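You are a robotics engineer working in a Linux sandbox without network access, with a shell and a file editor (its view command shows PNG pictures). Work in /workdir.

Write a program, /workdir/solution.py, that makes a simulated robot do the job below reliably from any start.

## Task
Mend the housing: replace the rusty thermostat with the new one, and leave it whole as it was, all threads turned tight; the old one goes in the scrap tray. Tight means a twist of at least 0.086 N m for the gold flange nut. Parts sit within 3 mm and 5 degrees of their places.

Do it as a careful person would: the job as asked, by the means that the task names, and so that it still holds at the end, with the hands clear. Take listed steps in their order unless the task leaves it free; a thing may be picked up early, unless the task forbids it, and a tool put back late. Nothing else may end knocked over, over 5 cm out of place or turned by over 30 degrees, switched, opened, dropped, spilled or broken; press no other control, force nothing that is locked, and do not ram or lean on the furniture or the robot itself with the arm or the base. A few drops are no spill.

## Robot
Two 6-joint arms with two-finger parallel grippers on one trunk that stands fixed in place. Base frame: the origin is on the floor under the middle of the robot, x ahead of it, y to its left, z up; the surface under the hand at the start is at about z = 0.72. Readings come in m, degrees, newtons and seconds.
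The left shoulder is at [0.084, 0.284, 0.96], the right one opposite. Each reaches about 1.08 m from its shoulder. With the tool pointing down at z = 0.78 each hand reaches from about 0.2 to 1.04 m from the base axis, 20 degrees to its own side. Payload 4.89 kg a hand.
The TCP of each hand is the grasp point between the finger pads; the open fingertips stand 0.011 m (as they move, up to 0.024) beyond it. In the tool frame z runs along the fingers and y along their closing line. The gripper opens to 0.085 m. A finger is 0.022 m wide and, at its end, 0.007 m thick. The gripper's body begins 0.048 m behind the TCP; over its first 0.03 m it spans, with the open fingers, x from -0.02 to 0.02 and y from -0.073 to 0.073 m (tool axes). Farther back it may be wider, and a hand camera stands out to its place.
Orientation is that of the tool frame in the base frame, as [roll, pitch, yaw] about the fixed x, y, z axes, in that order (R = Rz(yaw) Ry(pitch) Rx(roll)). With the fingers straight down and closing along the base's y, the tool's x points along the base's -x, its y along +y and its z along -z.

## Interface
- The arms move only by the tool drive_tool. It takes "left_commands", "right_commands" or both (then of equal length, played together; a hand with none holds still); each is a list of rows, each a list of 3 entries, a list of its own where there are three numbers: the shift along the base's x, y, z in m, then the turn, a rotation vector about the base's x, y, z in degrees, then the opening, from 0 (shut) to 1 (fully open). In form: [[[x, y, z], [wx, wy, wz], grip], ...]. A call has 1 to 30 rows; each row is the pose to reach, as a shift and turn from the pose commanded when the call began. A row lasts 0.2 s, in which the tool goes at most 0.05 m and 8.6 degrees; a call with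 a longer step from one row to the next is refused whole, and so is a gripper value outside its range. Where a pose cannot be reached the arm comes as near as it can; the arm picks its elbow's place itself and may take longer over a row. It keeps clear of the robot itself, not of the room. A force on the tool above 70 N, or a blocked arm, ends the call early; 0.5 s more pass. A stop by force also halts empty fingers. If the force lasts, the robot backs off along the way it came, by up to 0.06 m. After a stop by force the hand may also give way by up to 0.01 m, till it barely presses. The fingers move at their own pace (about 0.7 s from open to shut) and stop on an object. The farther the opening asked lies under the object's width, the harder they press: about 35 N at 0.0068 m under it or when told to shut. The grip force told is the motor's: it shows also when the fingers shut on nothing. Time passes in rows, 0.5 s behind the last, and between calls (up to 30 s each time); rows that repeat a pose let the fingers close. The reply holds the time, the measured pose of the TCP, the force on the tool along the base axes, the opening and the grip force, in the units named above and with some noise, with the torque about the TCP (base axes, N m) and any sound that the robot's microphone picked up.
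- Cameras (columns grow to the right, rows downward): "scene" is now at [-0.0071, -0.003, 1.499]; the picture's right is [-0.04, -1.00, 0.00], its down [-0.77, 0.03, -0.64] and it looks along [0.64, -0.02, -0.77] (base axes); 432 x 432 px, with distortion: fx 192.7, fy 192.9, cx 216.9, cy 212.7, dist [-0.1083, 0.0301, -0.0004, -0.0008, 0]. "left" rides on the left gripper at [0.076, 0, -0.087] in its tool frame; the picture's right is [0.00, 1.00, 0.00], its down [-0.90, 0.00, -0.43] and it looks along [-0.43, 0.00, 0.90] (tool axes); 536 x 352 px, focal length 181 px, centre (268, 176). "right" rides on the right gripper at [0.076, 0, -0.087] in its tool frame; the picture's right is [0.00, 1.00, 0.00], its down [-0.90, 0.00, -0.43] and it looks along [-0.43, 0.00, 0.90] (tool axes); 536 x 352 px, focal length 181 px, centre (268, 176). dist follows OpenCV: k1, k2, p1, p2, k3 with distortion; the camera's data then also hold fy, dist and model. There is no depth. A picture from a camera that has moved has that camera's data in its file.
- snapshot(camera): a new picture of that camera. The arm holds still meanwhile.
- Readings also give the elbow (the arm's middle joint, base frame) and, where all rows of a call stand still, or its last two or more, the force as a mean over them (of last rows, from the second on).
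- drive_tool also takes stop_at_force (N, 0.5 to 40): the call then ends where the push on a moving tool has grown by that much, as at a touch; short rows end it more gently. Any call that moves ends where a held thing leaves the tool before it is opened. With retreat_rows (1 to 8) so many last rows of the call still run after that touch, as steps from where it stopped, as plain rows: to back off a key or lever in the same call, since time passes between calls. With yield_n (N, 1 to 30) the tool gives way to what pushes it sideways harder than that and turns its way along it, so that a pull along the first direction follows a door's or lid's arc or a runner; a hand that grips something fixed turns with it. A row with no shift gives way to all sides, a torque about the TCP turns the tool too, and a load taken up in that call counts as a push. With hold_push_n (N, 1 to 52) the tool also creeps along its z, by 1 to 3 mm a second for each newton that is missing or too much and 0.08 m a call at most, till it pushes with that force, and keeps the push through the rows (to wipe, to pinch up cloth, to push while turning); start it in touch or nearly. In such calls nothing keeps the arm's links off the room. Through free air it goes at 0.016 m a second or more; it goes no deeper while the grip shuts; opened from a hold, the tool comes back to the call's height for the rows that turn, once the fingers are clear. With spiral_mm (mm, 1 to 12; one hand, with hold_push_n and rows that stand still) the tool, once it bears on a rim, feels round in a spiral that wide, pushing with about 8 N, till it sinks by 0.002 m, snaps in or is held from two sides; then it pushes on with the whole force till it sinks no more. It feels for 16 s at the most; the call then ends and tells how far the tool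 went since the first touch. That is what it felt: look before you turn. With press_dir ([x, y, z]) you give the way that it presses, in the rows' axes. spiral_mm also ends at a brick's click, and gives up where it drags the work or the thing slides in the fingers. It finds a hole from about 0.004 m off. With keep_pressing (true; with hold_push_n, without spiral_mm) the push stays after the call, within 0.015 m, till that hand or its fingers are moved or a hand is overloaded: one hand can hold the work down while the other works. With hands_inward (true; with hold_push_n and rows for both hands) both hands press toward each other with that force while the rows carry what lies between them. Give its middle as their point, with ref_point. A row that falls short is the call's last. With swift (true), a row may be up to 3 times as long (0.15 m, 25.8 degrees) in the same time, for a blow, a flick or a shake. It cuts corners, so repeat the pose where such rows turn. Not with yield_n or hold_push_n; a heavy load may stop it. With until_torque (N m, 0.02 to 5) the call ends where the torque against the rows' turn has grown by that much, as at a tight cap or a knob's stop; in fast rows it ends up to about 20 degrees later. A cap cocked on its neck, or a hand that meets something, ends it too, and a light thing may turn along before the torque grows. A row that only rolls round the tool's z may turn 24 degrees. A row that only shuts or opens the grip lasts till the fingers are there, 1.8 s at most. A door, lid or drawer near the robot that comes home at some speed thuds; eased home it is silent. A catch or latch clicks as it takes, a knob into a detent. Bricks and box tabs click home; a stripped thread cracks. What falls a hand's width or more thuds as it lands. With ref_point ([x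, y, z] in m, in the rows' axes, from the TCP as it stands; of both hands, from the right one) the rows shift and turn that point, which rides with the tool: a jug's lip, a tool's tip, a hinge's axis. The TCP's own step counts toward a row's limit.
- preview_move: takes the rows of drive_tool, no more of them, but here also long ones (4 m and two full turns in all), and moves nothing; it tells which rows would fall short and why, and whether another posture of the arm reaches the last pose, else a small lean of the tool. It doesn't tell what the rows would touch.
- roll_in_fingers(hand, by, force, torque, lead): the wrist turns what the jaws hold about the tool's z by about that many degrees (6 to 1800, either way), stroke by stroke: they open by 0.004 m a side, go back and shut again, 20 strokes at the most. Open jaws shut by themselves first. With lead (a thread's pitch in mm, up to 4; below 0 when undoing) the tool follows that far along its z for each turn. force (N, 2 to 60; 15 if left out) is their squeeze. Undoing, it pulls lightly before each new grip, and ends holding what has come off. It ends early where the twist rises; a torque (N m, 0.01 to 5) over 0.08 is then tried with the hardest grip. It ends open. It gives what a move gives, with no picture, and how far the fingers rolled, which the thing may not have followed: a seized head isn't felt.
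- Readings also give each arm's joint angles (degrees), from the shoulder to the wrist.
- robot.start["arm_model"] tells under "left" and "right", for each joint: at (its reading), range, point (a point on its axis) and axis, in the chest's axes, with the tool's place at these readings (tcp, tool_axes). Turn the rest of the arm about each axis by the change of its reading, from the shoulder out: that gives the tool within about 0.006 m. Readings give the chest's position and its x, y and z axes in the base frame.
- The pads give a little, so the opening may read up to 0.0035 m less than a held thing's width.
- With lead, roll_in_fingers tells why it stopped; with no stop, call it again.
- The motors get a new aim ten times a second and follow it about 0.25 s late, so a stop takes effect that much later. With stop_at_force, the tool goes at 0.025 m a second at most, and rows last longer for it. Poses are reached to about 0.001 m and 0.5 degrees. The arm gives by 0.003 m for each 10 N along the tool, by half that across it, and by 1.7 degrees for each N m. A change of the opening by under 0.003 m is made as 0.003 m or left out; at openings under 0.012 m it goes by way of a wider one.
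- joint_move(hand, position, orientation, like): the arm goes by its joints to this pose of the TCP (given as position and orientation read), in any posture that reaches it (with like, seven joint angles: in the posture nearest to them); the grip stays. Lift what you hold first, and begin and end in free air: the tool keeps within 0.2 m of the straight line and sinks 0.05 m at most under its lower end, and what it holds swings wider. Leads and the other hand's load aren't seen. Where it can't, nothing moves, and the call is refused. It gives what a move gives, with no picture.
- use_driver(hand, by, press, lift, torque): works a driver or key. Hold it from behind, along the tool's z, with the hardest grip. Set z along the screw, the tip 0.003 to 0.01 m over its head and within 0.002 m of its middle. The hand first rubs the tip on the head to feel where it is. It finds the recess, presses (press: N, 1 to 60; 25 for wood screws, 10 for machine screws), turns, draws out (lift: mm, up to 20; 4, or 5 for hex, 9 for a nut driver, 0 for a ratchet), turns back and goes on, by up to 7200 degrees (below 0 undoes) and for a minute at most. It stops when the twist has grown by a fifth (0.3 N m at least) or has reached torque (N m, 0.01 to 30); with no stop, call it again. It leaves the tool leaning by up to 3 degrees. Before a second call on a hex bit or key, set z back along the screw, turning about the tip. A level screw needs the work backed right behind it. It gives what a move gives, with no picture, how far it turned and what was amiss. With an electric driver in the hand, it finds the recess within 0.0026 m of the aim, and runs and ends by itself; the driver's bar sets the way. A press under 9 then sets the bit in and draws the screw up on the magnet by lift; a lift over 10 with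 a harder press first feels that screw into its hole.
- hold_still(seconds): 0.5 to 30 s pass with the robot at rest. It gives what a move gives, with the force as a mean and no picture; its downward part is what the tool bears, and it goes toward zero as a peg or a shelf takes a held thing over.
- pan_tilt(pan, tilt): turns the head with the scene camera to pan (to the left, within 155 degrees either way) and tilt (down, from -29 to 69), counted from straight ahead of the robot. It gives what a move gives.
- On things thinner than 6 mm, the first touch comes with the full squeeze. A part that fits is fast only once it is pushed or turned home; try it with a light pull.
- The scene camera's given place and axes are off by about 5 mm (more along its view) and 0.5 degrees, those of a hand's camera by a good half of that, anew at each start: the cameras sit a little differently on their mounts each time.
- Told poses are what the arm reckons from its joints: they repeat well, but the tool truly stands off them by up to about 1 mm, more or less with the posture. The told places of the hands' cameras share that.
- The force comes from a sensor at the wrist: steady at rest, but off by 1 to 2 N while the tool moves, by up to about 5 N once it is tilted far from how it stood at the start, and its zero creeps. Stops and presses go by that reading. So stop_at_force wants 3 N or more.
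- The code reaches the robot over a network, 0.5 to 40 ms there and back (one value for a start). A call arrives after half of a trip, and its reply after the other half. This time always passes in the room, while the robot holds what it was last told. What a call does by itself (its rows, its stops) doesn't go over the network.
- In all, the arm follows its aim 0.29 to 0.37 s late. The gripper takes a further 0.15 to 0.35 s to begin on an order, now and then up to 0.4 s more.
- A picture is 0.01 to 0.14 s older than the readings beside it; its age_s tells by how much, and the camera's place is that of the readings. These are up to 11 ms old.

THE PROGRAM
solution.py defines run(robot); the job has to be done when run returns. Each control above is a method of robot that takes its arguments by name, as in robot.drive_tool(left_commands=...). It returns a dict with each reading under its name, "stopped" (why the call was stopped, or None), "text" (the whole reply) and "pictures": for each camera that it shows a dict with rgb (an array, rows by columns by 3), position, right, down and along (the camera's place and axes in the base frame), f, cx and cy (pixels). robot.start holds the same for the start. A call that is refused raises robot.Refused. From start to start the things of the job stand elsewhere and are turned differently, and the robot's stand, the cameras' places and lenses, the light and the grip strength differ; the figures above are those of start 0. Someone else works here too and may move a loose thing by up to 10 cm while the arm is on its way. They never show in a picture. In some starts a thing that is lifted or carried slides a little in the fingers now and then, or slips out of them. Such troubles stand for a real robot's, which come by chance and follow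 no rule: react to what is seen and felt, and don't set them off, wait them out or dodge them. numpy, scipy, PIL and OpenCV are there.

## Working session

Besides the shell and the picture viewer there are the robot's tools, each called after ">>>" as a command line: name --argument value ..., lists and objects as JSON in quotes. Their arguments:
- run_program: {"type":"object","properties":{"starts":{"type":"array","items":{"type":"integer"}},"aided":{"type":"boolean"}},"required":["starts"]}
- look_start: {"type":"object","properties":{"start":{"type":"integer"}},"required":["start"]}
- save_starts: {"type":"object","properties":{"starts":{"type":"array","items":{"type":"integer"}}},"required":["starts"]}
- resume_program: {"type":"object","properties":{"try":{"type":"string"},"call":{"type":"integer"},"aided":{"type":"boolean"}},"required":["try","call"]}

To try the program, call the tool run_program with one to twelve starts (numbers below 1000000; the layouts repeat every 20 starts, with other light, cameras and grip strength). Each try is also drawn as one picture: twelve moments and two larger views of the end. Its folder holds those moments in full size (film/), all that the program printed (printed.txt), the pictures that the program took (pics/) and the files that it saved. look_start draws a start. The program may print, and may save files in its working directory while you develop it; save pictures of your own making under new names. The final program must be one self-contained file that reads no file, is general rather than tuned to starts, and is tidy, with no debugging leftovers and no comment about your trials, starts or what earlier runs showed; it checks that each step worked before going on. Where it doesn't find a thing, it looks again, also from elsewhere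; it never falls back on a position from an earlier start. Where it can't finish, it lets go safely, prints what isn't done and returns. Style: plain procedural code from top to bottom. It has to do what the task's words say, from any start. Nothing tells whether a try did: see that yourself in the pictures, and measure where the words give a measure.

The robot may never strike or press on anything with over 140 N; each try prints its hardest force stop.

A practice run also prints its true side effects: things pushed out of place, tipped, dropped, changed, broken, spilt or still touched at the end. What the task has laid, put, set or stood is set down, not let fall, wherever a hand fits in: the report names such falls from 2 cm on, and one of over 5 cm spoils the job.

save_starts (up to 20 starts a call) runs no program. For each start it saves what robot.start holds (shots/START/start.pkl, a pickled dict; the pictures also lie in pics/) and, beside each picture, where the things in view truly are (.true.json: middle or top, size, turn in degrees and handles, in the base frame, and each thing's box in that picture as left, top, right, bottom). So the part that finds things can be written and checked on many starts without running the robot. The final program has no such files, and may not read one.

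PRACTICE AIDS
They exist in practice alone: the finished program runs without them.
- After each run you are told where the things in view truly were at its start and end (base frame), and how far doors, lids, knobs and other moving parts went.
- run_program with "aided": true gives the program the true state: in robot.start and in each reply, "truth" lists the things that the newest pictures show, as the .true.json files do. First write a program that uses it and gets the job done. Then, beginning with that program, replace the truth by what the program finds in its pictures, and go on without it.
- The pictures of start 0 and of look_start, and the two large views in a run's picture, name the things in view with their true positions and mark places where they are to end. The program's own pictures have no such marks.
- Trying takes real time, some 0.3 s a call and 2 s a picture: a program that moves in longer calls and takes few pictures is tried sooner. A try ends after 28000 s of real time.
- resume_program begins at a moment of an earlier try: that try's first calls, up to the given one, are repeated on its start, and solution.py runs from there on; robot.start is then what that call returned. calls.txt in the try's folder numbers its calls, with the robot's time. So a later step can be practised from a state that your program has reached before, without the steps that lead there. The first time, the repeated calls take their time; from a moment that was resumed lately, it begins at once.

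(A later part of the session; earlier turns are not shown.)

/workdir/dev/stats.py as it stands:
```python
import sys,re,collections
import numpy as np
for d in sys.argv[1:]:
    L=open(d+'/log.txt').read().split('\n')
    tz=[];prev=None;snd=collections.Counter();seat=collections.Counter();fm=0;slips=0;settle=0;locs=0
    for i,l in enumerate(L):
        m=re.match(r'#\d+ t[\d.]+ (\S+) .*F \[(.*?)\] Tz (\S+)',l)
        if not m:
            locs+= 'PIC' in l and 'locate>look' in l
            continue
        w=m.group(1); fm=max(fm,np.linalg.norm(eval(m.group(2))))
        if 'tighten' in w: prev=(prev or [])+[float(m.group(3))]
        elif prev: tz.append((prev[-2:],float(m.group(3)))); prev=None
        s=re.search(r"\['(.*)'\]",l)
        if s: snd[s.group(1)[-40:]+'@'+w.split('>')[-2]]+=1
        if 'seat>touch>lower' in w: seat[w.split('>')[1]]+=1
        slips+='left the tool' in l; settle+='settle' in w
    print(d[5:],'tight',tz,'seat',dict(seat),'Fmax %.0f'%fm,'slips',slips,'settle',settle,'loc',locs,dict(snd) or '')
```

```bash
cd /workdir; cat dev/p4_job.py
```

```text
# ---------------------------------------------------------------- looking for the parts

# grip: the TCP's height on an upright part, and width: the fingers' opening on it there.
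# side: where along its axis a lying part is taken, and how wide it is there.
# rests: the tilts and rolls in which a part can lie; levels: the heights its middle can then have.
# sure: the likeness that a fallen part must show before the hand reaches for it.
KINDS = {
    "nut": dict(layers=NUT, score=score_nut, cell=0.001, period=60, radius=0.009, size=0.008, middle=0.005,
                grip=0.0272, width=0.0128, opening=0.026, hover=0.040, side=(0.004, 0.017),
                rests=((0, 0), (103, 0), (96, 30), (180, 0)), levels=(0.008, 0.065, 0.086), sure=0.95),
    "outlet": dict(layers=OUTLET, score=score_outlet, cell=0.002, period=180, radius=0.061, size=0.028, middle=0.022,
                   grip=0.055, width=0.0328, opening=0.052, hover=0.045, side=(0.038, 0.030),
                   rests=((0, 0), (109, 28), (109, -28)), levels=(0.024, 0.085), sure=0.85),
    "thermostat": dict(layers=THERMOSTAT, score=score_thermostat, cell=0.002, period=120, radius=0.026, size=0.020,
                       middle=0.027, grip=0.067, width=0.0140, opening=0.030, hover=0.035, side=(0.030, 0.052),
                       rests=((0, 0), (69, 0), (125, 0)), levels=(0.026, 0.055, 0.085), sure=0.9),
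}
PAINTS = {"first nut": NUT_PAINT, "second nut": NUT_PAINT, "outlet": OUTLET_PAINT,
          "old thermostat": OLD_PAINT, "new thermostat": NEW_PAINT}


def kind_of(name):
    return KINDS[name.split()[-1]]


def corners(name, pose):
    return place(pose, np.concatenate([piece for _, piece in PAINTS[name]]))


def middle_of(name, pose):
    return place(pose, kind_of(name)["middle"] * UP)


def others(name):
    return [(other, pose) for other, pose in state["places"].items() if other != name]


def on_housing(x=0.0, y=0.0, z=0.0):
    return place(state["housing"], [x, y, z])


def work_yaw():
    """The hand's yaw with the fingers closing along the line of the studs."""
    return yaw_of(state["housing"][1]) - 90


def clearance(name, pose, opening):
    """How far the hand at a pose, and on its way straight down to it, keeps from all but the named part."""
    tops = [place(state["housing"], np.r_[HOUSING_TOPS, LEAFLET_TOPS]), place(state["tray"], TRAY_TOPS)]
    tops = np.concatenate(tops + [corners(other, at) for other, at in others(name)])
    balls = hand_balls(opening)
    apart = place(pose, balls[:, :3])[:, None] - tops
    apart[..., 2] = np.maximum(apart[..., 2], 0)
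    return float((np.linalg.norm(apart, axis=2) - balls[:, 3:]).min())


def room_to_roll(name, position, opening):
    return min(clearance(name, (position, spin(yaw)), opening) for yaw in range(0, 360, 30))


def overview(number=0):
    """A picture of the bench round the housing; each number is another point of view."""
    along, back, yaw = ((-0.10, 0.045, 0), (-0.03, 0.0, -50), (-0.17, 0.06, 40), (0.0, 0.10, 10))[number % 4]
    state["overview"] = look_from(on_housing(along, back, 0.29), work_yaw() + yaw)
    return state["overview"]


def find_housing():
    for target, yaw in (((0.62, 0.06), -45), ((0.7, 0.15), 0), ((0.55, -0.15), -90), ((0.6, 0.3), 30)):
        view = look_from(at_height(target, BENCH_HEIGHT + 0.33), yaw)
        score, pose = spot_housing([view], target) if view else (0, None)
        if score > 0.2:
            state["housing"] = pose[0], spin(WRIST_MIDDLE + 90 + wrap(yaw_of(pose[1]) - WRIST_MIDDLE - 90, 180))
            return
    raise Unfinished("the housing was not found")


def feel_bench():
    """Touch a bare spot of the bench with the fingertips to learn its height."""
    spot, reach = free_spot("first nut"), finger_reach(0.02)
    travel(spot + (reach + 0.02) * UP, spin(work_yaw()), opening=0.02)
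    if not lower(spot[2] + reach - 0.02):
        raise Unfinished("the bench was not where it seemed to be")
    state["bench"] = hand()[0][2] - reach
    state["housing"] = at_height(state["housing"][0], state["bench"]), state["housing"][1]
    move(hand()[0] + 0.1 * UP)
    move(opening=0.06)


def measure_housing():
    """Fit the housing and the camera's mount to several pictures, and return these."""
    views = [state["overview"]]
    for yaws in ((90, 0, -90), (-45, 45)):
        views += [look_from(on_housing(z=TRAVEL_HEIGHT), work_yaw() + yaw) for yaw in yaws]
        pose, support = refine(views, HOUSING, state["housing"], [10, 10, 0, 0, 0, 5], (7, 5, 3, 2, 1.5, 1.5), True)
        if support > 0.45:
            state["housing"] = pose
            return views
    raise Unfinished("the housing could not be measured")


def locate_tray(views=()):
    for number in range(-len(views), 4):
        score, pose = spot_tray([views[number] if number < 0 else overview(number)], on_housing())
        if score > 0.42:
            state["tray"] = pose
            return
    raise Unfinished("the scrap tray was not found")


def free_spot(name):
    """A bare place in the strip before the housing, toward the tray, with room for the part and the hand."""
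    cell, radius = 0.004, kind_of(name)["radius"]
    grid = plan_grid(on_housing(), 0.35, cell, state["bench"])
    limits = [bare_distance([state["overview"]], grid, cell) - max(radius + 0.01, 0.035),
              distances(grid, on_housing()) - 0.13]
    limits += [distances(grid, on_housing(side * STUD_OFFSET)) - 0.09 for _, side in NUTS]
    limits += [distances(grid, spot) - 0.04 for spot in state["bad spots"]]
    for other, pose in others(name):
        if pose[0][2] < state["bench"] + 0.02:
            limits.append(distances(grid, pose[0]) - radius - kind_of(other)["radius"]
                          - (0.012 if "outlet" in (name, other) else 0.034))
        elif other == "outlet":
            limits.append(distances(grid, free_spot(other)) - radius - kind_of(other)["radius"] - 0.02)
    room = np.min(limits, axis=0)
    local, tray = ((points - on_housing()) @ state["housing"][1] for points in (grid, state["tray"][0]))
    outside = np.maximum(np.abs(local[..., 1] - 0.06) - 0.08, 0)
    outside += 2 * np.maximum(-local[..., 0] * np.sign(tray[0]) - 0.06, 0)
    score = 10 * np.minimum(room, 0) + np.minimum(room, 0.015) - 0.3 * distances(grid, on_housing()) - outside
    return peak(score, grid)[1]


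def recognise(name, views, around, half):
    """The pose of an upright part on the bench within some distance of a point, or None."""
    kind = kind_of(name)
    grid = plan_grid(around, half + kind["radius"] + 0.012, kind["cell"], state["bench"])
    allowed = distances(grid, around) <= half
    allowed &= sample(covered(views[0], TOWER, state["housing"]), project(views[0], grid + kind["middle"] * UP)) < 0.5
    for other, pose in others(name):
        allowed &= distances(grid, pose[0]) > min(kind_of(other)["radius"], 0.034) + 0.005
    peaks = [peak(score * allowed, grid) + (yaw,) for score, yaw in kind["score"](views, grid, kind["cell"])]
    best, found = 0.3, None
    for score, position, yaw in best_first(peaks)[:3]:
        if score > 0.15:
            freedom = [4, 4, 0, 0, 0, 10 if name == "outlet" else 0]
            pose, support = refine(views, kind["layers"], (position, spin(yaw)), freedom)
            if support > best:
                best, found = support, pose
    return found


def search(name, views=()):
    """Look for an upright part all round the housing, from one point of view after another."""
    for number in range(-len(views), 4):
        view = views[number] if number < 0 else overview(number)
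        last = state["places"].get(name, state["housing"])[0]
        pose = recognise(name, [view], last, 0.13) or recognise(name, [view], on_housing(), 0.35)
        if pose:
            return pose
    return None


def grip_pose(name, pose):
    """The hand's pose that holds an upright part."""
    kind = kind_of(name)
    return pose[0] + kind["grip"] * UP, spin(work_yaw() + wrap(yaw_of(pose[1]) - 90 - work_yaw(), kind["period"]))


def aside(rotation, angle):
    """The hand rolled by an angle, toward the middle of the wrist's range."""
    yaw = wrist_yaw(rotation)
    return spin(yaw + (angle if yaw < WRIST_MIDDLE else -angle))


def stands_free(name, pose):
    """Whether a part stands upright on the bench with room for the hand all round."""
    kind = kind_of(name)
    return (tilt_of(pose[1]) < 6 and pose[0][2] < state["bench"] + 0.0035
            and room_to_roll(name, pose[0] + kind["grip"] * UP, kind["opening"]) > 0)


def locate(name):
    """Bring the open hand over a loose part and measure its pose, following it if it was moved."""
    kind, known = kind_of(name), state["places"][name]
    for _ in range(6):
        if not stands_free(name, known):
            break
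        position, rotation = grip_pose(name, known)
        travel(position + (kind["hover"] + 0.02) * UP, aside(rotation, 70), opening=kind["opening"])
        views = [look()]
        move(position + kind["hover"] * UP, rotation)
        views.append(look())
        early, late = (recognise(name, [view], known[0], 0.03) for view in views)
        if early and late and gap(early[0], late[0]) < 0.002 and gap(late[0], known[0]) < 0.012:
            pose = recognise(name, views, late[0], 0.004) or late
            if name.endswith("nut"):
                pose = pose[0], known[1]
            state["places"][name] = with_struts(views, pose) if name.endswith("thermostat") else pose
            return state["places"][name]
        known = late or search(name)
        if not known:
            break
        state["places"][name] = known
    raise Astray


# ---------------------------------------------------------------- looking for a part that has fallen

def look_round(name, point, height):
    """Four pictures round a point, from a height or as near to it as the hand has room."""
    position, views = at_height(point, height), []
    while room_to_roll(name, position, 0.04) < 0.01:
        position = position + 0.01 * UP
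    for yaw in WRIST_MIDDLE + np.array([-135, -45, 45, 135]):
        travel(position, spin(yaw), position[2] if views else None, 0.04)
        views.append(with_detail(look()))
    return views


def vacant(name, points):
    """Which points are not taken up by another part that could be mistaken for the named one."""
    alike = [(other, pose) for other, pose in others(name) if name == "old thermostat" or "outlet" not in (name, other)]
    return np.all([np.linalg.norm(points - middle_of(other, pose), axis=-1) > kind_of(other)["size"] + 0.004
                   for other, pose in alike], axis=0)


def likely_spots(name, views, around, half):
    """Points at which the views agree on a patch of the part's materials and size, the best first."""
    kind, spots = kind_of(name), []
    size, cell = kind["size"], kind["size"] / 6
    for level in kind["levels"]:
        grid = plan_grid(around, half + 3 * size, cell, state["bench"] + level)
        maps = {material: plan(views, material, grid) for material in dict(PAINTS[name])}
        score = patchiness(np.mean([maps[material] for material, _ in PAINTS[name]], axis=0), cell, size)
        score *= (distances(grid, around) < half) * np.exp(-distances(grid, around) / 0.2)
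        score *= vacant(name, grid) & (distances(grid, on_housing()) < (0.07 if level > 0.03 else 1))
        for _ in range(8):
            spots.append(peak(score, grid))
            score *= distances(grid, spots[-1][1]) > max(0.8 * size, half / 20)
    spots = best_first(spots)
    return [point for score, point in spots[:8] if score > max(0.2 * spots[0][0], 0.01)]


def sightings(name, views, around, half):
    """Ratings and poses of a part, lying in any way, within some distance of a point; the best first."""
    kind, size, found = kind_of(name), kind_of(name)["size"], []
    rests = kind["rests"][1:] if name in state["felt wrong"] else kind["rests"]

    def by_foot(pose):
        return place(pose, -kind["middle"] * UP), pose[1]

    def rate(pose):
        tilt = tilt_of(pose[1])
        oddness = 0.003 * min(abs(tilt - rest) for rest, _ in rests) + 0.15 * (tilt > 140)
        return likeness(views, PAINTS[name], by_foot(pose)) - oddness

    for spot in likely_spots(name, views, around, half):
        tries = []
        for tilt, roll in rests:
            poses = [(spot, spin(yaw) @ turn([tilt, 0, 0]) @ spin(roll)) for yaw in range(0, 360, 20)]
            tries += [climb(rate, pose, size, [0.25]) for pose in sorted(poses, key=rate)[-3 if tilt % 180 else -1:]]
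        found += [climb(rate, pose, size, [0.12, 0.06]) for _, pose in tries[:1] + best_first(tries[1:])[:2]]
    return [(score, by_foot(pose)) for score, pose in best_first(found) if vacant(name, pose[0])]


def find_astray(name):
    """Look for a part where it was last, then all over the bench, and make sure from close by how it lies."""
    size, visited = kind_of(name)["size"], []
    for around in [state["places"][name][0]] + [on_housing(*at) for at in ((-0.05, 0.12), (-0.22, 0.05), (0.1, 0))]:
        views = look_round(name, around, state["bench"] + TRAVEL_HEIGHT)
        for score, pose in sightings(name, views, around, 0.3)[:5]:
            middle = middle_of(name, pose)
            if score < 0.5 or any(gap(middle, point) < size and score < earlier + 0.1 for earlier, point in visited):
                continue
            visited.append((score, middle))
            close = look_round(name, middle, corners(name, pose)[:, 2].max() + 0.045)
            found = sightings(name, close, middle, size + 0.012)
            if found and found[0][0] > kind_of(name)["sure"]:
                state["felt wrong"].discard(name)
                state["places"][name] = found[0][1]
                return found[0][1]
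    raise Unfinished(f"the {name} is lost")


# ---------------------------------------------------------------- taking and putting

def hold_upright(name, foot_height):
    """Note that the fingers hold an upright part on their middle line."""
    state["held"], state["hold"] = name, ((foot_height - hand()[0][2]) * UP, spin(90))


def check_hold():
    """Look at the outlet in the fingers: its ears show if it has turned. Returns False if it has slid far."""
    if state["held"] != "outlet":
        return True
    seen, support = refine([look()], OUTLET, held_pose(), [3, 3, 3, 0, 0, 10], (8, 5, 3, 2, 1.5))
    slide = yaw_of(seen[1] @ held_pose()[1].T)
    if support > 0.4 and abs(slide) > 1.5:
        state["hold"] = state["hold"][0], state["hold"][1] @ spin(slide)
    return support > 0.4


def shut_on(name):
    """Shut the fingers. Returns whether they stop at the upright part's width."""
    move(opening=0.0)
    return kind_of(name)["width"] - 0.0012 < width() < kind_of(name)["width"] + 0.0026


def take(name, position, rotation):
    """From above a part: come down on it and shut the fingers. Returns whether they hold it."""
    move(at_height(position, position[2] + 0.016), rotation, step=0.02)
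< truncated lines 314-349 >
... gripped part straight up; if it holds fast, leave it where it is."""
    name, start = state["held"], state["aim"][0]
    move(start + 0.004 * UP, step=0.002)
    if move(at_height(start, max(carry_height(), start[2] + 0.02)), step=0.01, stop_at_force=20):
        lower(start[2], 5.0)
        release()
        raise Astray


def best_lean(hold):
    """The hand's lean, about the closing line, that brings a part held in this way nearest to upright."""
    return min((turn([0, lean, 0]) for lean in LEANS), key=lambda lean: tilt_of(lean @ hold) + 0.3 * tilt_of(lean))


def plan_pick(name, pose, opening):
    """A pose of the hand that takes a part as it lies, has room, and leans so that the part can be stood up."""
    kind, axis, lying = kind_of(name), pose[1][:, 2], tilt_of(pose[1]) > 30
    along = kind["side"][0] if lying else kind["grip"] - finger_reach(kind["width"]) + 0.01
    floor, plans = corners(name, pose)[:, 2].min() + 0.001, []
    for yaw in np.degrees(np.arctan2(axis[1], axis[0])) + np.arange(0, 360, 15):
        askew = abs(spin(yaw)[:, 1] @ axis)
        if (lying and askew > 0.2) or abs(wrap(yaw - WRIST_MIDDLE)) > 140:
            continue
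        for lean in LEANS:
            rotation = spin(yaw) @ turn([0, lean, 0])
            position = place(pose, along * UP) + rotation[:, 2] * (finger_reach(opening - 0.014) - 0.01)
            position[2] += max(floor - place((position, rotation), fingertips(opening - 0.014))[:, 2].min(), 0)
            hold = rotation.T @ pose[1]
            left_over = 0 if name == "old thermostat" else tilt_of(best_lean(hold) @ hold)
            room = min(clearance(name, (position, rotation), opening), 0.006)
            plans.append((8000 * room - left_over - 0.3 * abs(lean) - 20 * askew, position, rotation))
    return best_first(plans)[0][1:]


def pick_up(name, pose):
    """Pick a part up wherever and however it lies."""
    kind = kind_of(name)
    if tilt_of(pose[1]) <= 30:
        pose = pose[0], pose[1] if tilt_of(pose[1]) > 12 else spin(yaw_of(pose[1]))
    wide = kind["side"][1] if tilt_of(pose[1]) > 30 else kind["width"]
    position, rotation = plan_pick(name, pose, wide + 0.014)
    travel(position + 0.01 * UP, rotation, max(state["bench"] + TRAVEL_HEIGHT, position[2] + 0.07), wide + 0.014)
    if lower(position[2]):
        move(hand()[0] + 0.001 * UP)
    move(opening=0.0)
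    if not 0.62 * wide < width() < wide + 0.004:
        move(hand()[0] + 0.03 * UP, opening=wide + 0.014, step=0.02)
        raise Astray
    position, rotation = hand()
    state["held"], state["hold"] = name, ((pose[0] - position) @ rotation, rotation.T @ pose[1])
    lift()


def carry(position, rotation):
    """Bring the hand with its part above a position. A nut goes round the outlet's spigot."""
    start, via = state["aim"][0], []
    nearest = min(gap(start + share * (position - start), on_housing()) for share in np.linspace(0, 1, 30))
    if state["held"].endswith("nut") and nearest < STUD_OFFSET - 0.004:
        ends = sorted((start, position), key=lambda point: gap(point, on_housing()))
        side = state["housing"][1][:, 1]
        via = [ends[0] + 0.06 * side * (1 if (ends[1] - on_housing()) @ side > 0 else -1)]
    travel(at_height(position, carry_height()), rotation, carry_height(), via=via)


def release():
    """Open the fingers and lift them clear of the part."""
    hover = kind_of(state["held"])["hover"]
    let_go(width() + 0.016)
    move(state["aim"][0] + hover * UP, step=0.02)


def touch_down(height):
    """Lower the held part till it touches. Returns whether it does so on a surface at this height."""
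    lowest = np.r_[corners(state["held"], held_pose()), place(hand(), fingertips(width()))][:, 2].min()
    goal = hand()[0][2] + height - lowest
    return lower(goal - 0.015, 3.5) and hand()[0][2] < goal + 0.006


def lay_down(name):
    """Stand the held part on bare bench, as upright as the hand can lean."""
    lean = best_lean(state["hold"][1])
    for second_try in (False, True):
        spot, plans = free_spot(name), []
        for yaw in work_yaw() + np.array([0, 30, -30, 60, -60, 90, -90, 120, 150]):
            plans.append(hand_for((spot + 0.005 * UP, spin(yaw) @ lean @ state["hold"][1])))
        carry(*max(plans, key=lambda pose: min(clearance(name, pose, width() + 0.016), 0.012)))
        check_hold()
        if touch_down(spot[2]):
            release()
            position, rotation = state["places"][name]
            state["places"][name] = at_height(position, spot[2]), spin(yaw_of(rotation))
            return
        if second_try:
            release()
            raise Astray
        state["bad spots"].append(spot)
        overview()


def recover(name):
    """Find a part that has gone astray and see to it that it stands free on the bench."""
    for _ in range(4):
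        pose = find_astray(name)
        if stands_free(name, pose):
            state["places"][name] = at_height(pose[0], state["bench"]), spin(yaw_of(pose[1]))
            return
        pick_up(name, pose)
        lay_down(name)
    raise Unfinished(f"the {name} could not be stood up")


def seat(name, pose, rim):
    """Lower the held part into its place; where it comes down on the rim, feel round for the way in."""
    def touch(offset):
        position, rotation = hand_for(pose)
        move(at_height(position + offset, state["aim"][0][2]), rotation)
        settle()
        lower(position[2] - 0.005)
        return hand()[0][2] - position[2]

    carry(*hand_for(pose))
    offsets = [np.zeros(3)] + [r / 1000 * heading(a + 25 * r) for r in (1.2, 2.4) for a in range(0, 360, 60)]
    heights = []
    while len(heights) < len(offsets) and check_hold() and max(heights, default=0) < rim + 0.005:
        heights.append(touch(offsets[len(heights)]))
        if heights[-1] < rim / 3:
            return
        move(hand()[0] + 0.004 * UP)
    stepped = len(heights) == len(offsets) and np.ptp(heights) > rim / 2
    if not stepped or touch(offsets[np.argmin(heights)]) > min(heights) + 0.001:
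        lay_down(name)
        raise Astray


def sits_at(name, pose):
    """Look at a part from two sides. Returns whether it sits at a pose."""
    kind = kind_of(name)
    position = pose[0] + (kind["grip"] + kind["hover"]) * UP
    views = [look_from(position, work_yaw() + yaw, position[2]) for yaw in (50, -50)]
    seen, support = refine(views, kind["layers"], pose, [3, 3, 3, 4, 4, 5 if name == "outlet" else 0])
    in_place = gap(seen[0], pose[0]) < 0.002 and abs(seen[0][2] - pose[0][2]) < 0.003
    return support > 0.4 and in_place and tilt_of(seen[1]) < 4


# ---------------------------------------------------------------- the threads

def stroke_ends():
    middle = WRIST_MIDDLE - 10 + wrap(work_yaw() - WRIST_MIDDLE + 10, 60)
    return middle - 119.9, middle + 119.9


def regrip(position, yaw):
    """Open a little, roll back and take the nut again."""
    rows = rows_to(state["aim"], position, spin(yaw), NUT_RELEASE)
    drive(rows + rows_to(rows[-1], opening=0.0))
    if not 0.0115 < width() < 0.0155:
        move(position + 0.03 * UP, opening=NUT_RELEASE, step=0.02)
        raise Astray


def comes_off(name):
    """Pull lightly on the gripped nut. If it comes along, it is held from then on."""
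    before = state["aim"][0].copy(), hand()[0][2]
    move(before[0] + 0.003 * UP, wait=1)
    if hand()[0][2] < before[1] + 0.0017:
        move(before[0])
        return False
    hold_upright(name, hand()[0][2] - KINDS["nut"]["grip"])
    return True


def unscrew(name):
    """Turn a nut off its stud, feeling meanwhile where the stud stands, and end holding it."""
    first, last = stroke_ends()
    grip, felt = KINDS["nut"]["grip"], []
    position, top = state["places"][name][0] + grip * UP, state["bench"] + NUT_SEAT_HEIGHT + THREAD_LENGTH + grip
    travel(position + 0.025 * UP, spin(first), opening=0.024)
    if not take(name, position, spin(first)):
        raise Unfinished(f"the {name} could not be gripped")
    for _ in range(16):
        felt.append(hand()[0])
        move(rotation=spin(last))
        felt.append(hand()[0])
        position = at_height(np.mean(felt[-8:], axis=0), min(position[2] + PITCH * (last - first) / 360, top))
        state["studs"][name] = at_height(position, state["bench"])
        if position[2] > top - 0.0003 and comes_off(name):
            move(at_height(position, carry_height()), step=0.01)
            return
        regrip(position, first)
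    raise Unfinished(f"the {name} did not come off")


def twist():
    return state["reply"]["left_ft_torque"][2]


def tighten(zero):
    """Turn on in small steps. Returns whether the nut then holds against the wanted twist."""
    twists = [0.0]
    for step in range(14):
        move(rotation=spin(wrist_yaw(state["aim"][1]) - (2.5 if twists[-1] < TIGHT - 0.03 else 1.2)), wait=1)
        twists.append(twist() - zero)
        if np.mean(twists[-2:]) > TIGHT:
            return True
        if step > 3 and np.mean(twists[-3:]) < 0.04:
            break
    return False


def screw_on(name):
    """Set the held nut on its stud and turn it tight."""
    last, first = stroke_ends()
    stud, grip = state["studs"][name], KINDS["nut"]["grip"]
    seat(name, (stud + (NUT_SEAT_HEIGHT + THREAD_LENGTH) * UP, spin(work_yaw() + 90)), 0.006)
    let_go(NUT_RELEASE)
    zero = twist()
    bottom = stud[2] + NUT_SEAT_HEIGHT + grip
    z, yaw = min(hand()[0][2], bottom + THREAD_LENGTH + 0.001) - 0.001, first
    for stroke in range(16):
        regrip(at_height(stud, max(z, bottom)), yaw)
        z -= PITCH * (first - last) / 360
        near_end = z < bottom - 0.0005
        if move(rotation=spin(last), roll=8 if near_end else FAST_ROLL, until_torque=0.1 if near_end else 0.15):
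            if wrist_yaw(state["aim"][1]) > last + 30 and tighten(zero):
                break
        elif stroke == 2 and comes_off(name):
            lay_down(name)
            raise Astray
        yaw = first - (first - wrist_yaw(state["aim"][1]) + 1) % 60 + 1
    else:
        raise Unfinished(f"the {name} did not get tight")
    state["places"][name] = at_height(stud, max(z, bottom) - grip), spin(0)
    move(hand()[0] + 0.035 * UP, opening=NUT_RELEASE, step=0.02)
    if z > bottom + 0.002:
        unscrew(name)
        lay_down(name)
        raise Astray


# ---------------------------------------------------------------- the job

def lift_out(name):
    """Take the outlet or the thermostat from its place in the middle of the housing."""
    kind, foot = kind_of(name), state["seats"][name][0]
    position = foot + kind["grip"] * UP
    travel(position + kind["hover"] * UP, spin(work_yaw()), opening=kind["opening"])
    if not take(name, position, spin(work_yaw())):
        move(position + kind["hover"] * UP, opening=kind["opening"], step=0.02)
        raise Astray
    hold_upright(name, foot[2])
    lift()


def note_seats():
    """Where the parts sit in the housing, which is best known by its studs once these have been felt."""
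    if state["studs"]:
        first, second = (state["studs"][name] for name, _ in NUTS)
        state["housing"] = (first + second) / 2, spin(np.degrees(np.arctan2(*(second - first)[1::-1])))
    for name, height in (("outlet", FLANGE_HEIGHT), ("old thermostat", THERMOSTAT_SEAT_HEIGHT)):
        state["places"][name] = state["seats"][name] = on_housing(z=height), state["housing"][1]


def note_struts():
    """The new thermostat is to point its struts as the old one does, to the nearest sixth of a turn."""
    position, rotation = state["seats"]["old thermostat"]
    views = [look_from(on_housing(z=0.135), work_yaw() + yaw, state["bench"] + 0.135) for yaw in (-70, 0)]
    turned = wrap(yaw_of(with_struts(views, (position, rotation))[1] @ rotation.T), 120)
    state["seats"]["new thermostat"] = position, rotation @ spin(60 * round(turned / 60))


def scrap(name):
    """Set the held part down in the tray, following the tray if it was moved."""
    for _ in range(6):
        floor, upright = state["tray"][0] + 0.004 * UP, spin(wrist_yaw(state["aim"][1]))
        carry(floor, upright)
        locate_tray([look()])
        if gap(state["tray"][0], floor) < 0.008 and touch_down(floor[2]):
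            release()
            return
    raise Unfinished(f"the {name} could not be put in the tray")


def fit(name):
    """Put the held part in its place in the housing and see that it sits there."""
    seat(name, state["seats"][name], 0.027 if name == "outlet" else 0.003)
    release()
    if not sits_at(name, state["seats"][name]):
        raise Astray


def handle(name, get, put):
    """Get a part and put it where it goes. If it goes astray, find it and go on from there."""
    for attempt in range(8):
        try:
            if attempt == 0:
                get(name)
            elif put is scrap:
                pick_up(name, find_astray(name))
            else:
                recover(name)
                if put is lay_down:
                    break
                fetch(name)
            put(name)
            break
        except Astray:
            print(f"Looking for the {name} again.")
    else:
        raise Unfinished(f"the {name} could not be brought to its place")
    state["steps done"] += 1


def mend():
    park_right_hand()
    find_housing()
    locate_tray()
    feel_bench()
    views = measure_housing()
    note_seats()
    for name, side in NUTS:
        state["places"][name] = on_housing(side * STUD_OFFSET, 0, NUT_SEAT_HEIGHT), spin(0)
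    spare = search("new thermostat", views)
    if not spare:
        raise Unfinished("the new thermostat was not found")
    state["places"]["new thermostat"] = spare

    for name, _ in NUTS:
        handle(name, unscrew, lay_down)
    note_seats()
    locate_tray()
    handle("outlet", lift_out, lay_down)
    note_struts()
    handle("old thermostat", lift_out, scrap)
    handle("new thermostat", fetch, fit)
    handle("outlet", fetch, fit)
    for name, _ in NUTS:
        handle(name, fetch, screw_on)


def stand_clear():
    """Set down what the fingers hold, open them and lift the hand."""
    if state["held"]:
        try:
            lay_down(state["held"])
        except (Unfinished, Astray):
            state["held"] = None
            lower(state["bench"])
    move(opening=width() + 0.01)
    move(hand()[0] + 0.05 * UP, step=0.02)
    move(at_height(hand()[0], state["bench"] + 0.29))


def run(robot):
    state.clear()
    state.update({"robot": robot, "reply": robot.start, "wood": None, "mount": np.zeros(6), "bench": BENCH_HEIGHT,
                  "held": None, "places": {}, "seats": {}, "studs": {}, "bad spots": [], "felt wrong": set(),
                  "steps done": 0})
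    state["aim"] = hand() + (FULL_OPENING,)
    try:
        mend()
        print("The housing is mended.")
    except (Unfinished, robot.Refused) as trouble:
        print(f"Stopped: {trouble}. Not done: {'; '.join(STEPS[state['steps done']:])}.")
    stand_clear()
```

```bash
cd /workdir; sed -n 310,352p dev/p4_job.py; python3 dev/stats.py runs/018_* | head -80
```

```text
def take(name, position, rotation):
    """From above a part: come down on it and shut the fingers. Returns whether they hold it."""
    move(at_height(position, position[2] + 0.016), rotation, step=0.02)
    settle()
    return not lower(position[2], 5.0) and shut_on(name)


def fetch(name):
    """Pick an upright part up from the bench. Gripping it from two sides in turn centres it."""
    kind, is_nut = kind_of(name), name.endswith("nut")
    for _ in range(2):
        position, rotation = grip_pose(name, locate(name))
        held = take(name, position, aside(rotation, 60 if is_nut else 90))
        for _ in range(3):
            if held and is_nut and width() > kind["width"] + 0.0006:
                rotation = aside(rotation, 30)
            if held:
                move(opening=kind["width"] + 0.009, rotation=rotation)
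                held = shut_on(name)
            if held and width() < kind["width"] + 0.0006:
                hold_upright(name, state["bench"])
                return
        on_collar = is_nut and 0.0158 < width() < 0.019
        move(position + kind["hover"] * UP, opening=kind["opening"], step=0.02)
    if on_collar:
        state["felt wrong"].add(name)
    raise Astray


def carry_height():
    """The hand's height at which it and the held part pass over the studs."""
    points = corners(state["held"], state["hold"])
    if tilt_of(state["hold"][1]) < 1:
        return state["bench"] + CARRY_HEIGHT - points[:, 2].min()
    return state["bench"] + CARRY_HEIGHT + np.linalg.norm(points, axis=1).max() + 0.025


def lift():
    """Draw the gripped part straight up; if it holds fast, leave it where it is."""
    name, start = state["held"], state["aim"][0]
    move(start + 0.004 * UP, step=0.002)
    if move(at_height(start, max(carry_height(), start[2] + 0.02)), step=0.01, stop_at_force=20):
018_start109 tight [([0.13, 0.18], 0.0), ([0.13, 0.14], -0.02)] seat {'fit': 2, 'screw_on': 2} Fmax 9 slips 0 settle 1 loc 8 
018_start112 tight [([0.15, 0.12], -0.02), ([0.13, 0.14], -0.03)] seat {'fit': 2, 'screw_on': 2} Fmax 8 slips 0 settle 1 loc 8 
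018_start113 tight [([0.19, 0.19], 0.01), ([0.18, 0.26], 0.01)] seat {'fit': 5, 'screw_on': 2} Fmax 11 slips 0 settle 2 loc 10 
018_start114 tight [([0.2, 0.12], -0.01), ([0.15, 0.14], 0.0)] seat {'fit': 2, 'screw_on': 5} Fmax 9 slips 0 settle 6 loc 8 
018_start115 tight [([0.16, 0.13], -0.03), ([0.11, 0.14], -0.04)] seat {'fit': 2, 'screw_on': 2} Fmax 10 slips 0 settle 1 loc 8 
018_start116 tight [([0.16, 0.18], -0.02), ([0.15, 0.17], 0.0)] seat {'fit': 2, 'screw_on': 2} Fmax 10 slips 0 settle 1 loc 18 
018_start117 tight [([0.16, 0.17], -0.02), ([0.14, 0.15], -0.02)] seat {'fit': 2, 'screw_on': 2} Fmax 8 slips 0 settle 0 loc 8 
018_start118 tight [([0.16, 0.19], -0.01), ([0.07, 0.08], 0.01), ([0.05, -0.03], -0.03), ([0.16, 0.19], -0.01)] seat {'fit': 2, 'screw_on': 2} Fmax 8 slips 0 settle 0 loc 8 
018_start119 tight [([0.15, 0.19], -0.01), ([0.13, 0.16], -0.03)] seat {'fit': 2, 'screw_on': 2} Fmax 7 slips 3 settle 1 loc 16 {'heard: thud@carry': 2}
018_start120 tight [([0.15, 0.14], -0.01), ([0.15, 0.16], 0.0)] seat {'fit': 11, 'screw_on': 2} Fmax 8 slips 0 settle 1 loc 8 
018_start121 tight [([0.15, 0.2], 0.02), ([0.2, 0.16], 0.02)] seat {'fit': 2, 'screw_on': 2} Fmax 11 slips 0 settle 2 loc 12 
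018_start122 tight [([0.18, 0.22], -0.02), ([0.15, 0.2], 0.01)] seat {'fit': 2, 'screw_on': 2} Fmax 8 slips 0 settle 1 loc 8 
```

```bash
cd /workdir; cat dev/tail.py; cat dev/drops.py; grep -n "again" runs/018_start113/log.txt runs/018_start121/log.txt
```

```text
# ---- development logging
import inspect as _inspect, pickle
np.set_printoptions(precision=4, suppress=True, linewidth=200)
_real_run = run
_L = {"n": 0, "calls": 0, "f": None, "truth": {}}
def _where():
    return ">".join(f.function for f in _inspect.stack()[::-1] if f.filename == __file__ and not f.function.startswith(("_", "<"))
                    and f.function not in ("run", "mend", "drive", "move", "call"))
def _log(*a):
    print(*a, file=_L["f"], flush=True)
class _Spy:
    def __init__(s, robot): s.r = robot; s.start = robot.start; s.Refused = robot.Refused
    def __getattr__(s, name):
        def call(**kw):
            r = getattr(s.r, name)(**kw); _L["calls"] += 1; w = _where()
            if name == "snapshot":
                _L["n"] += 1; tr = r.get("truth", [])
                meta = {k: v for k, v in state["reply"].items() if k not in ("pictures", "truth")}
                meta.update(truth=tr, where=w, state={k: v for k, v in state.items() if k not in ("robot", "reply", "overview")})
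                pickle.dump((r["pictures"][kw["camera"]], meta), open("v%03d.pkl" % _L["n"], "wb"))
                ts = []
                for t in tr:
                    if "centre" in t and any(k in t["name"] for k in ("nut", "therm", "outlet", "tray")):
                        key = (t["name"], tuple(t["centre"]), t["yaw"], t["tilt"])
                        if key not in _L["truth"]:
                            _L["truth"][key] = 1; ts.append("%s %s y%.0f t%d z%.3f" % (t["name"], t["centre"], t["yaw"], t["tilt"], t["foot_top_z"][0]))
                _log("#%d PIC v%03d %s held=%s" % (_L["calls"], _L["n"], w, state["held"]), "; ".join(ts))
            else:
                o = r["left_orientation"]
                extra = [l for l in r["text"].split("\n") if "sound" in l or "heard" in l]
                _log("#%d t%.1f %s" % (_L["calls"], r["time"], w), r["left_position"], "y%.1f" % wrap(o[2] - 180), ("lean%.0f" % tilt_of(Rotation.from_euler("xyz", o, degrees=True).as_matrix() @ np.diag([-1., 1, -1]))).replace("lean0", ""), "F", r["left_contact_force"], "Tz", r["left_ft_torque"][2],
                     "w", r["left_grip_width"], "g", r["left_grip_force"], ("STOP " + r["stopped"].replace("the force on the tool changed by as much as was asked", "force")) if r["stopped"] else "", extra or "")
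            return r
        return call
def _traced(fn):
    def _inner(*a, **k):
        out = fn(*a, **k)
        def show(x):
            if isinstance(x, tuple) and len(x) == 2 and getattr(x[1], "shape", None) == (3, 3):
                return "%s y%.1f t%.1f az%.0f" % (x[0], yaw_of(x[1]), tilt_of(x[1]), np.degrees(np.arctan2(x[1][1, 2], x[1][0, 2])))
            if isinstance(x, list): x = x[:3]
            if isinstance(x, (tuple, list)): return "(" + ", ".join(show(i) for i in x) + ")"
            return "view" if isinstance(x, dict) else "%.3f" % x if isinstance(x, float) else str(x)
        _log("   =", fn.__name__, a[0] if a and isinstance(a[0], str) else "", show(out))
        return out
    return _inner
for _name in TRACE:
    globals()[_name] = _traced(globals()[_name])
_real_look, _real_release, _real_lift = look, release, lift
def release():
    _real_release()
    if _L["aided"]: _real_look()
def lift():
    _real_lift()
    if _L["aided"]: _real_look()
def run(robot):
    _L["aided"] = "truth" in robot.start
    _L["f"] = open("log.txt", "w")
    try:
        _real_run(_Spy(robot))
    finally:
        _log("END", {k: v for k, v in state.items() if k in ("mount", "bench", "studs")})
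        print("t", state["reply"]["time"], "calls", _L["calls"], "pics", _L["n"])


# ---- practice only: let parts fall on the way
_rng = {"g": None, "left": None, "for": None, "count": {}}
_plain_drive = drive
DROP = 0.4
def drive(rows, **options):
    if _rng["g"] is None:
        _rng["g"] = np.random.default_rng(int(abs(hand()[0][0]) * 1e4 + abs(hand("right")[0][1]) * 1e7))
    g = _rng["g"]
    if state["held"] != _rng["for"]:
        _rng["for"] = name = state["held"]
        _rng["left"] = None
        if name and g.random() < DROP * (0.3 if _rng["count"].get(name) else 1):
            _rng["left"] = g.uniform(0.03, 0.2)
    if state["held"] and _rng["left"] is not None:
        at = state["aim"][0]
        for i, row in enumerate(rows):
            _rng["left"] -= np.linalg.norm(row[0] - at)
            at = row[0]
            if _rng["left"] < 0:
                name, _rng["left"], wide = state["held"], None, width() + 0.008
                _rng["count"][name] = 1
                state["held"] = None
                _log("   DROP", name, "at", row[0] - on_housing())
                _plain_drive(rows[:max(i - 1, 0)] + [(r[0], r[1], wide) for r in (rows + rows[-1:] * 3)[max(i - 1, 0):i + 3]])
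                move(opening=0.0)
                state["places"][name] = held_pose()
                raise Astray
    return _plain_drive(rows, **options)
```

```bash
cd /workdir; cat runs/018_start113/printed.txt | head; grep -n -E "locate|recognise|find_astray|sightings|stands_free|take|shut" runs/018_start113/log.txt | sed -n 1,200p | cut -c1-210 | grep -n -E "outlet" | head -30
```

```text
Looking for the outlet again.
The housing is mended.
t 737.0 calls 301 pics 43
33:167:   = stands_free outlet True
39:173:   = recognise outlet None
40:174:   = recognise outlet None
43:177:   = recognise outlet [ 0.4898 -0.2533  0.7205] y45.0 t0.0 az0
44:178:   = stands_free outlet False
53:187:   = sightings outlet ((1.376, [ 0.4916 -0.255   0.7172] y45.0 t0.6 az0), (1.368, [ 0.4909 -0.2556  0.7189] y-134.1 t2.6 az92), (1.364, [ 0.4915 -0.2546  0.7172] y-136.4 t0.0 az0))
62:196:   = sightings outlet ((1.396, [ 0.4913 -0.255   0.7155] y-135.4 t2.0 az55), (1.386, [ 0.4908 -0.2543  0.7172] y-136.4 t0.0 az0), (1.378, [ 0.4908 -0.2539  0.7155] y46.4 t0.0 az0))
63:197:   = stands_free outlet False
72:223:   = sightings outlet ((1.291, [ 0.3935 -0.209   0.7172] y-133.6 t0.0 az161), (1.281, [ 0.3943 -0.2094  0.7172] y-134.4 t1.8 az-67), (1.272, [ 0.3935 -0.21    0.7172] y-132.8 t0.0 az0))
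82:233:   = sightings outlet ((1.288, [ 0.3929 -0.21    0.7175] y45.9 t1.0 az176), (1.285, [ 0.3941 -0.2096  0.7191] y46.4 t0.0 az0), (1.283, [ 0.3925 -0.21    0.7175] y-132.8 t0.0 az0))
83:234:   = stands_free outlet True
84:235:   = stands_free outlet True
90:241:   = recognise outlet [ 0.3927 -0.2097  0.7205] y44.9 t0.0 az0
91:242:   = recognise outlet [ 0.3931 -0.2098  0.7205] y44.8 t0.0 az0
92:243:   = recognise outlet [ 0.393  -0.2097  0.7205] y44.8 t0.0 az0
93:244:   = locate outlet [ 0.393  -0.2097  0.7205] y44.8 t0.0 az0
```

```bash
cd /workdir; cat runs/018_start121/printed.txt | head; grep -n -E "locate|recognise|find_astray|sightings|stands_free|fetch" runs/018_start121/log.txt | cut -c1-200 | sed -n 40,100p
```

```text
Looking for the first nut again.
The housing is mended.
t 733.1 calls 294 pics 44
185:#151 PIC v020 handle>fetch>locate>look held=None 
186:#152 t342.5 handle>fetch>locate [0.6316, 0.0895, 0.7881] y-44.8  F [0.0, -0.9, 0.5] Tz 0.02 w 0.026 g 0.1  
187:#153 PIC v021 handle>fetch>locate>look held=None 
188:   = recognise first nut [0.6311 0.0908 0.7207] y0.0 t0.0 az0
189:   = recognise first nut [0.648  0.0728 0.7207] y0.0 t0.0 az0
190:   = stands_free first nut True
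191:#154 t345.1 handle>fetch>locate>travel [0.6482, 0.0727, 0.8811] y40.0  F [-0.2, -1.0, 0.3] Tz 0.01 w 0.026 g 0.0  
192:#155 t349.5 handle>fetch>locate>travel>lower [0.6485, 0.073, 0.8083] y40.0  F [-0.1, -0.7, 0.4] Tz 0.01 w 0.026 g 0.0  
193:#156 PIC v022 handle>fetch>locate>look held=None 
194:#157 t351.1 handle>fetch>locate [0.6483, 0.073, 0.788] y-30.1  F [0.5, -1.1, 0.6] Tz 0.03 w 0.026 g 0.0  
195:#158 PIC v023 handle>fetch>locate>look held=None 
196:   = recognise first nut None
197:   = recognise first nut None
198:#159 t353.5 handle>fetch>locate>search>overview>look_from>travel [0.6727, 0.0745, 1.0107] y-44.9  F [0.1, -0.7, -0.4] Tz 0.01 w 0.026 g 0.1  
199:#160 PIC v024 handle>fetch>locate>search>overview>look_from>look held=None 
200:   = recognise first nut [0.6752 0.0419 0.7207] y0.0 t0.0 az0
201:   = stands_free first nut False
202:#161 t357.2 handle>recover>find_astray>look_round>travel [0.6754, 0.0419, 0.8804] y-159.9  F [0.1, -0.7, 0.7] Tz 0.04 w 0.04 g 0.0  
203:#162 PIC v025 handle>recover>find_astray>look_round>look held=None 
204:#163 t360.2 handle>recover>find_astray>look_round>travel [0.6753, 0.0419, 0.8809] y-69.9  F [-0.1, -0.7, 0.8] Tz 0.01 w 0.04 g 0.0  
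205:#164 PIC v026 handle>recover>find_astray>look_round>look held=None 
206:#165 t363.0 handle>recover>find_astray>look_round>travel [0.6752, 0.042, 0.8809] y20.1  F [0.0, -0.5, 0.6] Tz 0.0 w 0.04 g 0.1  
207:#166 PIC v027 handle>recover>find_astray>look_round>look held=None 
208:#167 t365.9 handle>recover>find_astray>look_round>travel [0.6754, 0.042, 0.8808] y110.2  F [-0.4, -0.7, 0.6] Tz 0.02 w 0.04 g 0.1  
209:#168 PIC v028 handle>recover>find_astray>look_round>look held=None 
210:   = sightings first nut ((1.402, [0.677  0.0423 0.7217] y-12.2 t0.0 az0), (1.271, [0.677  0.042  0.7302] y-50.0 t176.4 az90), (0.990, [0.6699 0.0397 0.7272] y140.0 t96.0 az20))
211:#169 t378.5 handle>recover>find_astray>look_round>travel [0.6775, 0.0426, 0.8807] y-159.9  F [-0.3, -1.1, 0.3] Tz 0.01 w 0.04 g 0.0  
212:#170 t384.4 handle>recover>find_astray>look_round>travel>lower [0.6771, 0.0427, 0.7776] y-159.8  F [0.1, -1.1, 0.4] Tz 0.03 w 0.04 g 0.1  
213:#171 PIC v029 handle>recover>find_astray>look_round>look held=None 
214:#172 t387.3 handle>recover>find_astray>look_round>travel [0.677, 0.0427, 0.7777] y-69.8  F [-0.1, -0.6, 0.4] Tz 0.02 w 0.04 g 0.1  
215:#173 PIC v030 handle>recover>find_astray>look_round>look held=None 
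216:#174 t390.3 handle>recover>find_astray>look_round>travel [0.677, 0.0427, 0.7777] y20.1  F [0.3, -0.8, 0.4] Tz 0.02 w 0.04 g 0.1  
217:#175 PIC v031 handle>recover>find_astray>look_round>look held=None 
218:#176 t393.1 handle>recover>find_astray>look_round>travel [0.6769, 0.0427, 0.7775] y110.1  F [0.2, -0.9, 0.8] Tz 0.02 w 0.04 g 0.2  
219:#177 PIC v032 handle>recover>find_astray>look_round>look held=None 
220:   = sightings first nut ((1.624, [0.677  0.0423 0.7207] y168.6 t0.0 az0), (1.624, [0.677  0.0421 0.7202] y108.3 t1.0 az83), (1.618, [0.6772 0.0423 0.7203] y-71.4 t0.0 az0))
221:   = stands_free first nut False
238:#189 t441.4 handle>recover>find_astray>look_round>travel [0.6321, 0.0887, 0.8807] y-160.2  F [0.1, -0.7, 0.2] Tz 0.01 w 0.0403 g 0.1  
239:#190 PIC v033 handle>recover>find_astray>look_round>look held=None 
240:#191 t444.4 handle>recover>find_astray>look_round>travel [0.6321, 0.0887, 0.8809] y-70.0  F [0.1, -0.7, 0.4] Tz 0.0 w 0.0403 g 0.0  
241:#192 PIC v034 handle>recover>find_astray>look_round>look held=None 
242:#193 t447.3 handle>recover>find_astray>look_round>travel [0.6321, 0.0887, 0.8809] y20.2  F [-0.4, -0.7, 0.3] Tz 0.0 w 0.0403 g 0.1  
243:#194 PIC v035 handle>recover>find_astray>look_round>look held=None 
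244:#195 t450.3 handle>recover>find_astray>look_round>travel [0.632, 0.0886, 0.8809] y110.3  F [0.3, -0.8, 0.5] Tz 0.01 w 0.0403 g 0.0  
245:#196 PIC v036 handle>recover>find_astray>look_round>look held=None 
246:   = sightings first nut ((1.320, [0.6311 0.0888 0.7212] y-56.4 t0.0 az0), (1.175, [0.6307 0.089  0.7302] y139.0 t174.5 az50), (0.965, [0.6303 0.0838 0.7252] y-157.7 t84.7 az82))
247:#197 t464.2 handle>recover>find_astray>look_round>travel [0.6319, 0.0891, 0.8809] y-160.2  F [0.0, -0.5, 0.6] Tz 0.01 w 0.0403 g 0.1  
248:#198 t470.1 handle>recover>find_astray>look_round>travel>lower [0.6315, 0.0888, 0.7773] y-160.1  F [0.1, -0.8, 0.9] Tz 0.02 w 0.0403 g 0.0  
249:#199 PIC v037 handle>recover>find_astray>look_round>look held=None 
250:#200 t473.0 handle>recover>find_astray>look_round>travel [0.6315, 0.0887, 0.7774] y-70.0  F [-0.4, -1.0, 0.8] Tz 0.03 w 0.0403 g 0.0  
251:#201 PIC v038 handle>recover>find_astray>look_round>look held=None 
252:#202 t475.9 handle>recover>find_astray>look_round>travel [0.6314, 0.0886, 0.7775] y20.2  F [-0.1, -0.1, 1.0] Tz 0.03 w 0.0403 g 0.1  
253:#203 PIC v039 handle>recover>find_astray>look_round>look held=None 
254:#204 t478.8 handle>recover>find_astray>look_round>travel [0.6314, 0.0886, 0.7774] y110.1  F [0.4, -0.7, 0.5] Tz 0.02 w 0.0403 g 0.0  
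255:#205 PIC v040 handle>recover>find_astray>look_round>look held=None 
256:   = sightings first nut ((1.493, [0.6311 0.089  0.7203] y122.2 t0.0 az0), (1.491, [0.6311 0.0888 0.7202] y-120.0 t0.0 az0), (1.491, [0.6312 0.0891 0.7202] y58.8 t1.0 az26))
257:   = stands_free first nut True
258:   = stands_free first nut True
259:#206 t500.1 handle>fetch>locate>travel [0.6308, 0.0886, 0.8809] y42.2  F [-0.2, -0.2, 0.6] Tz 0.0 w 0.0265 g 0.1  
260:#207 t504.6 handle>fetch>locate>travel>lower [0.6314, 0.0889, 0.8077] y42.3  F [-0.1, -0.6, 1.1] Tz 0.04 w 0.0265 g 0.1  
261:#208 PIC v041 handle>fetch>locate>look held=None 
```

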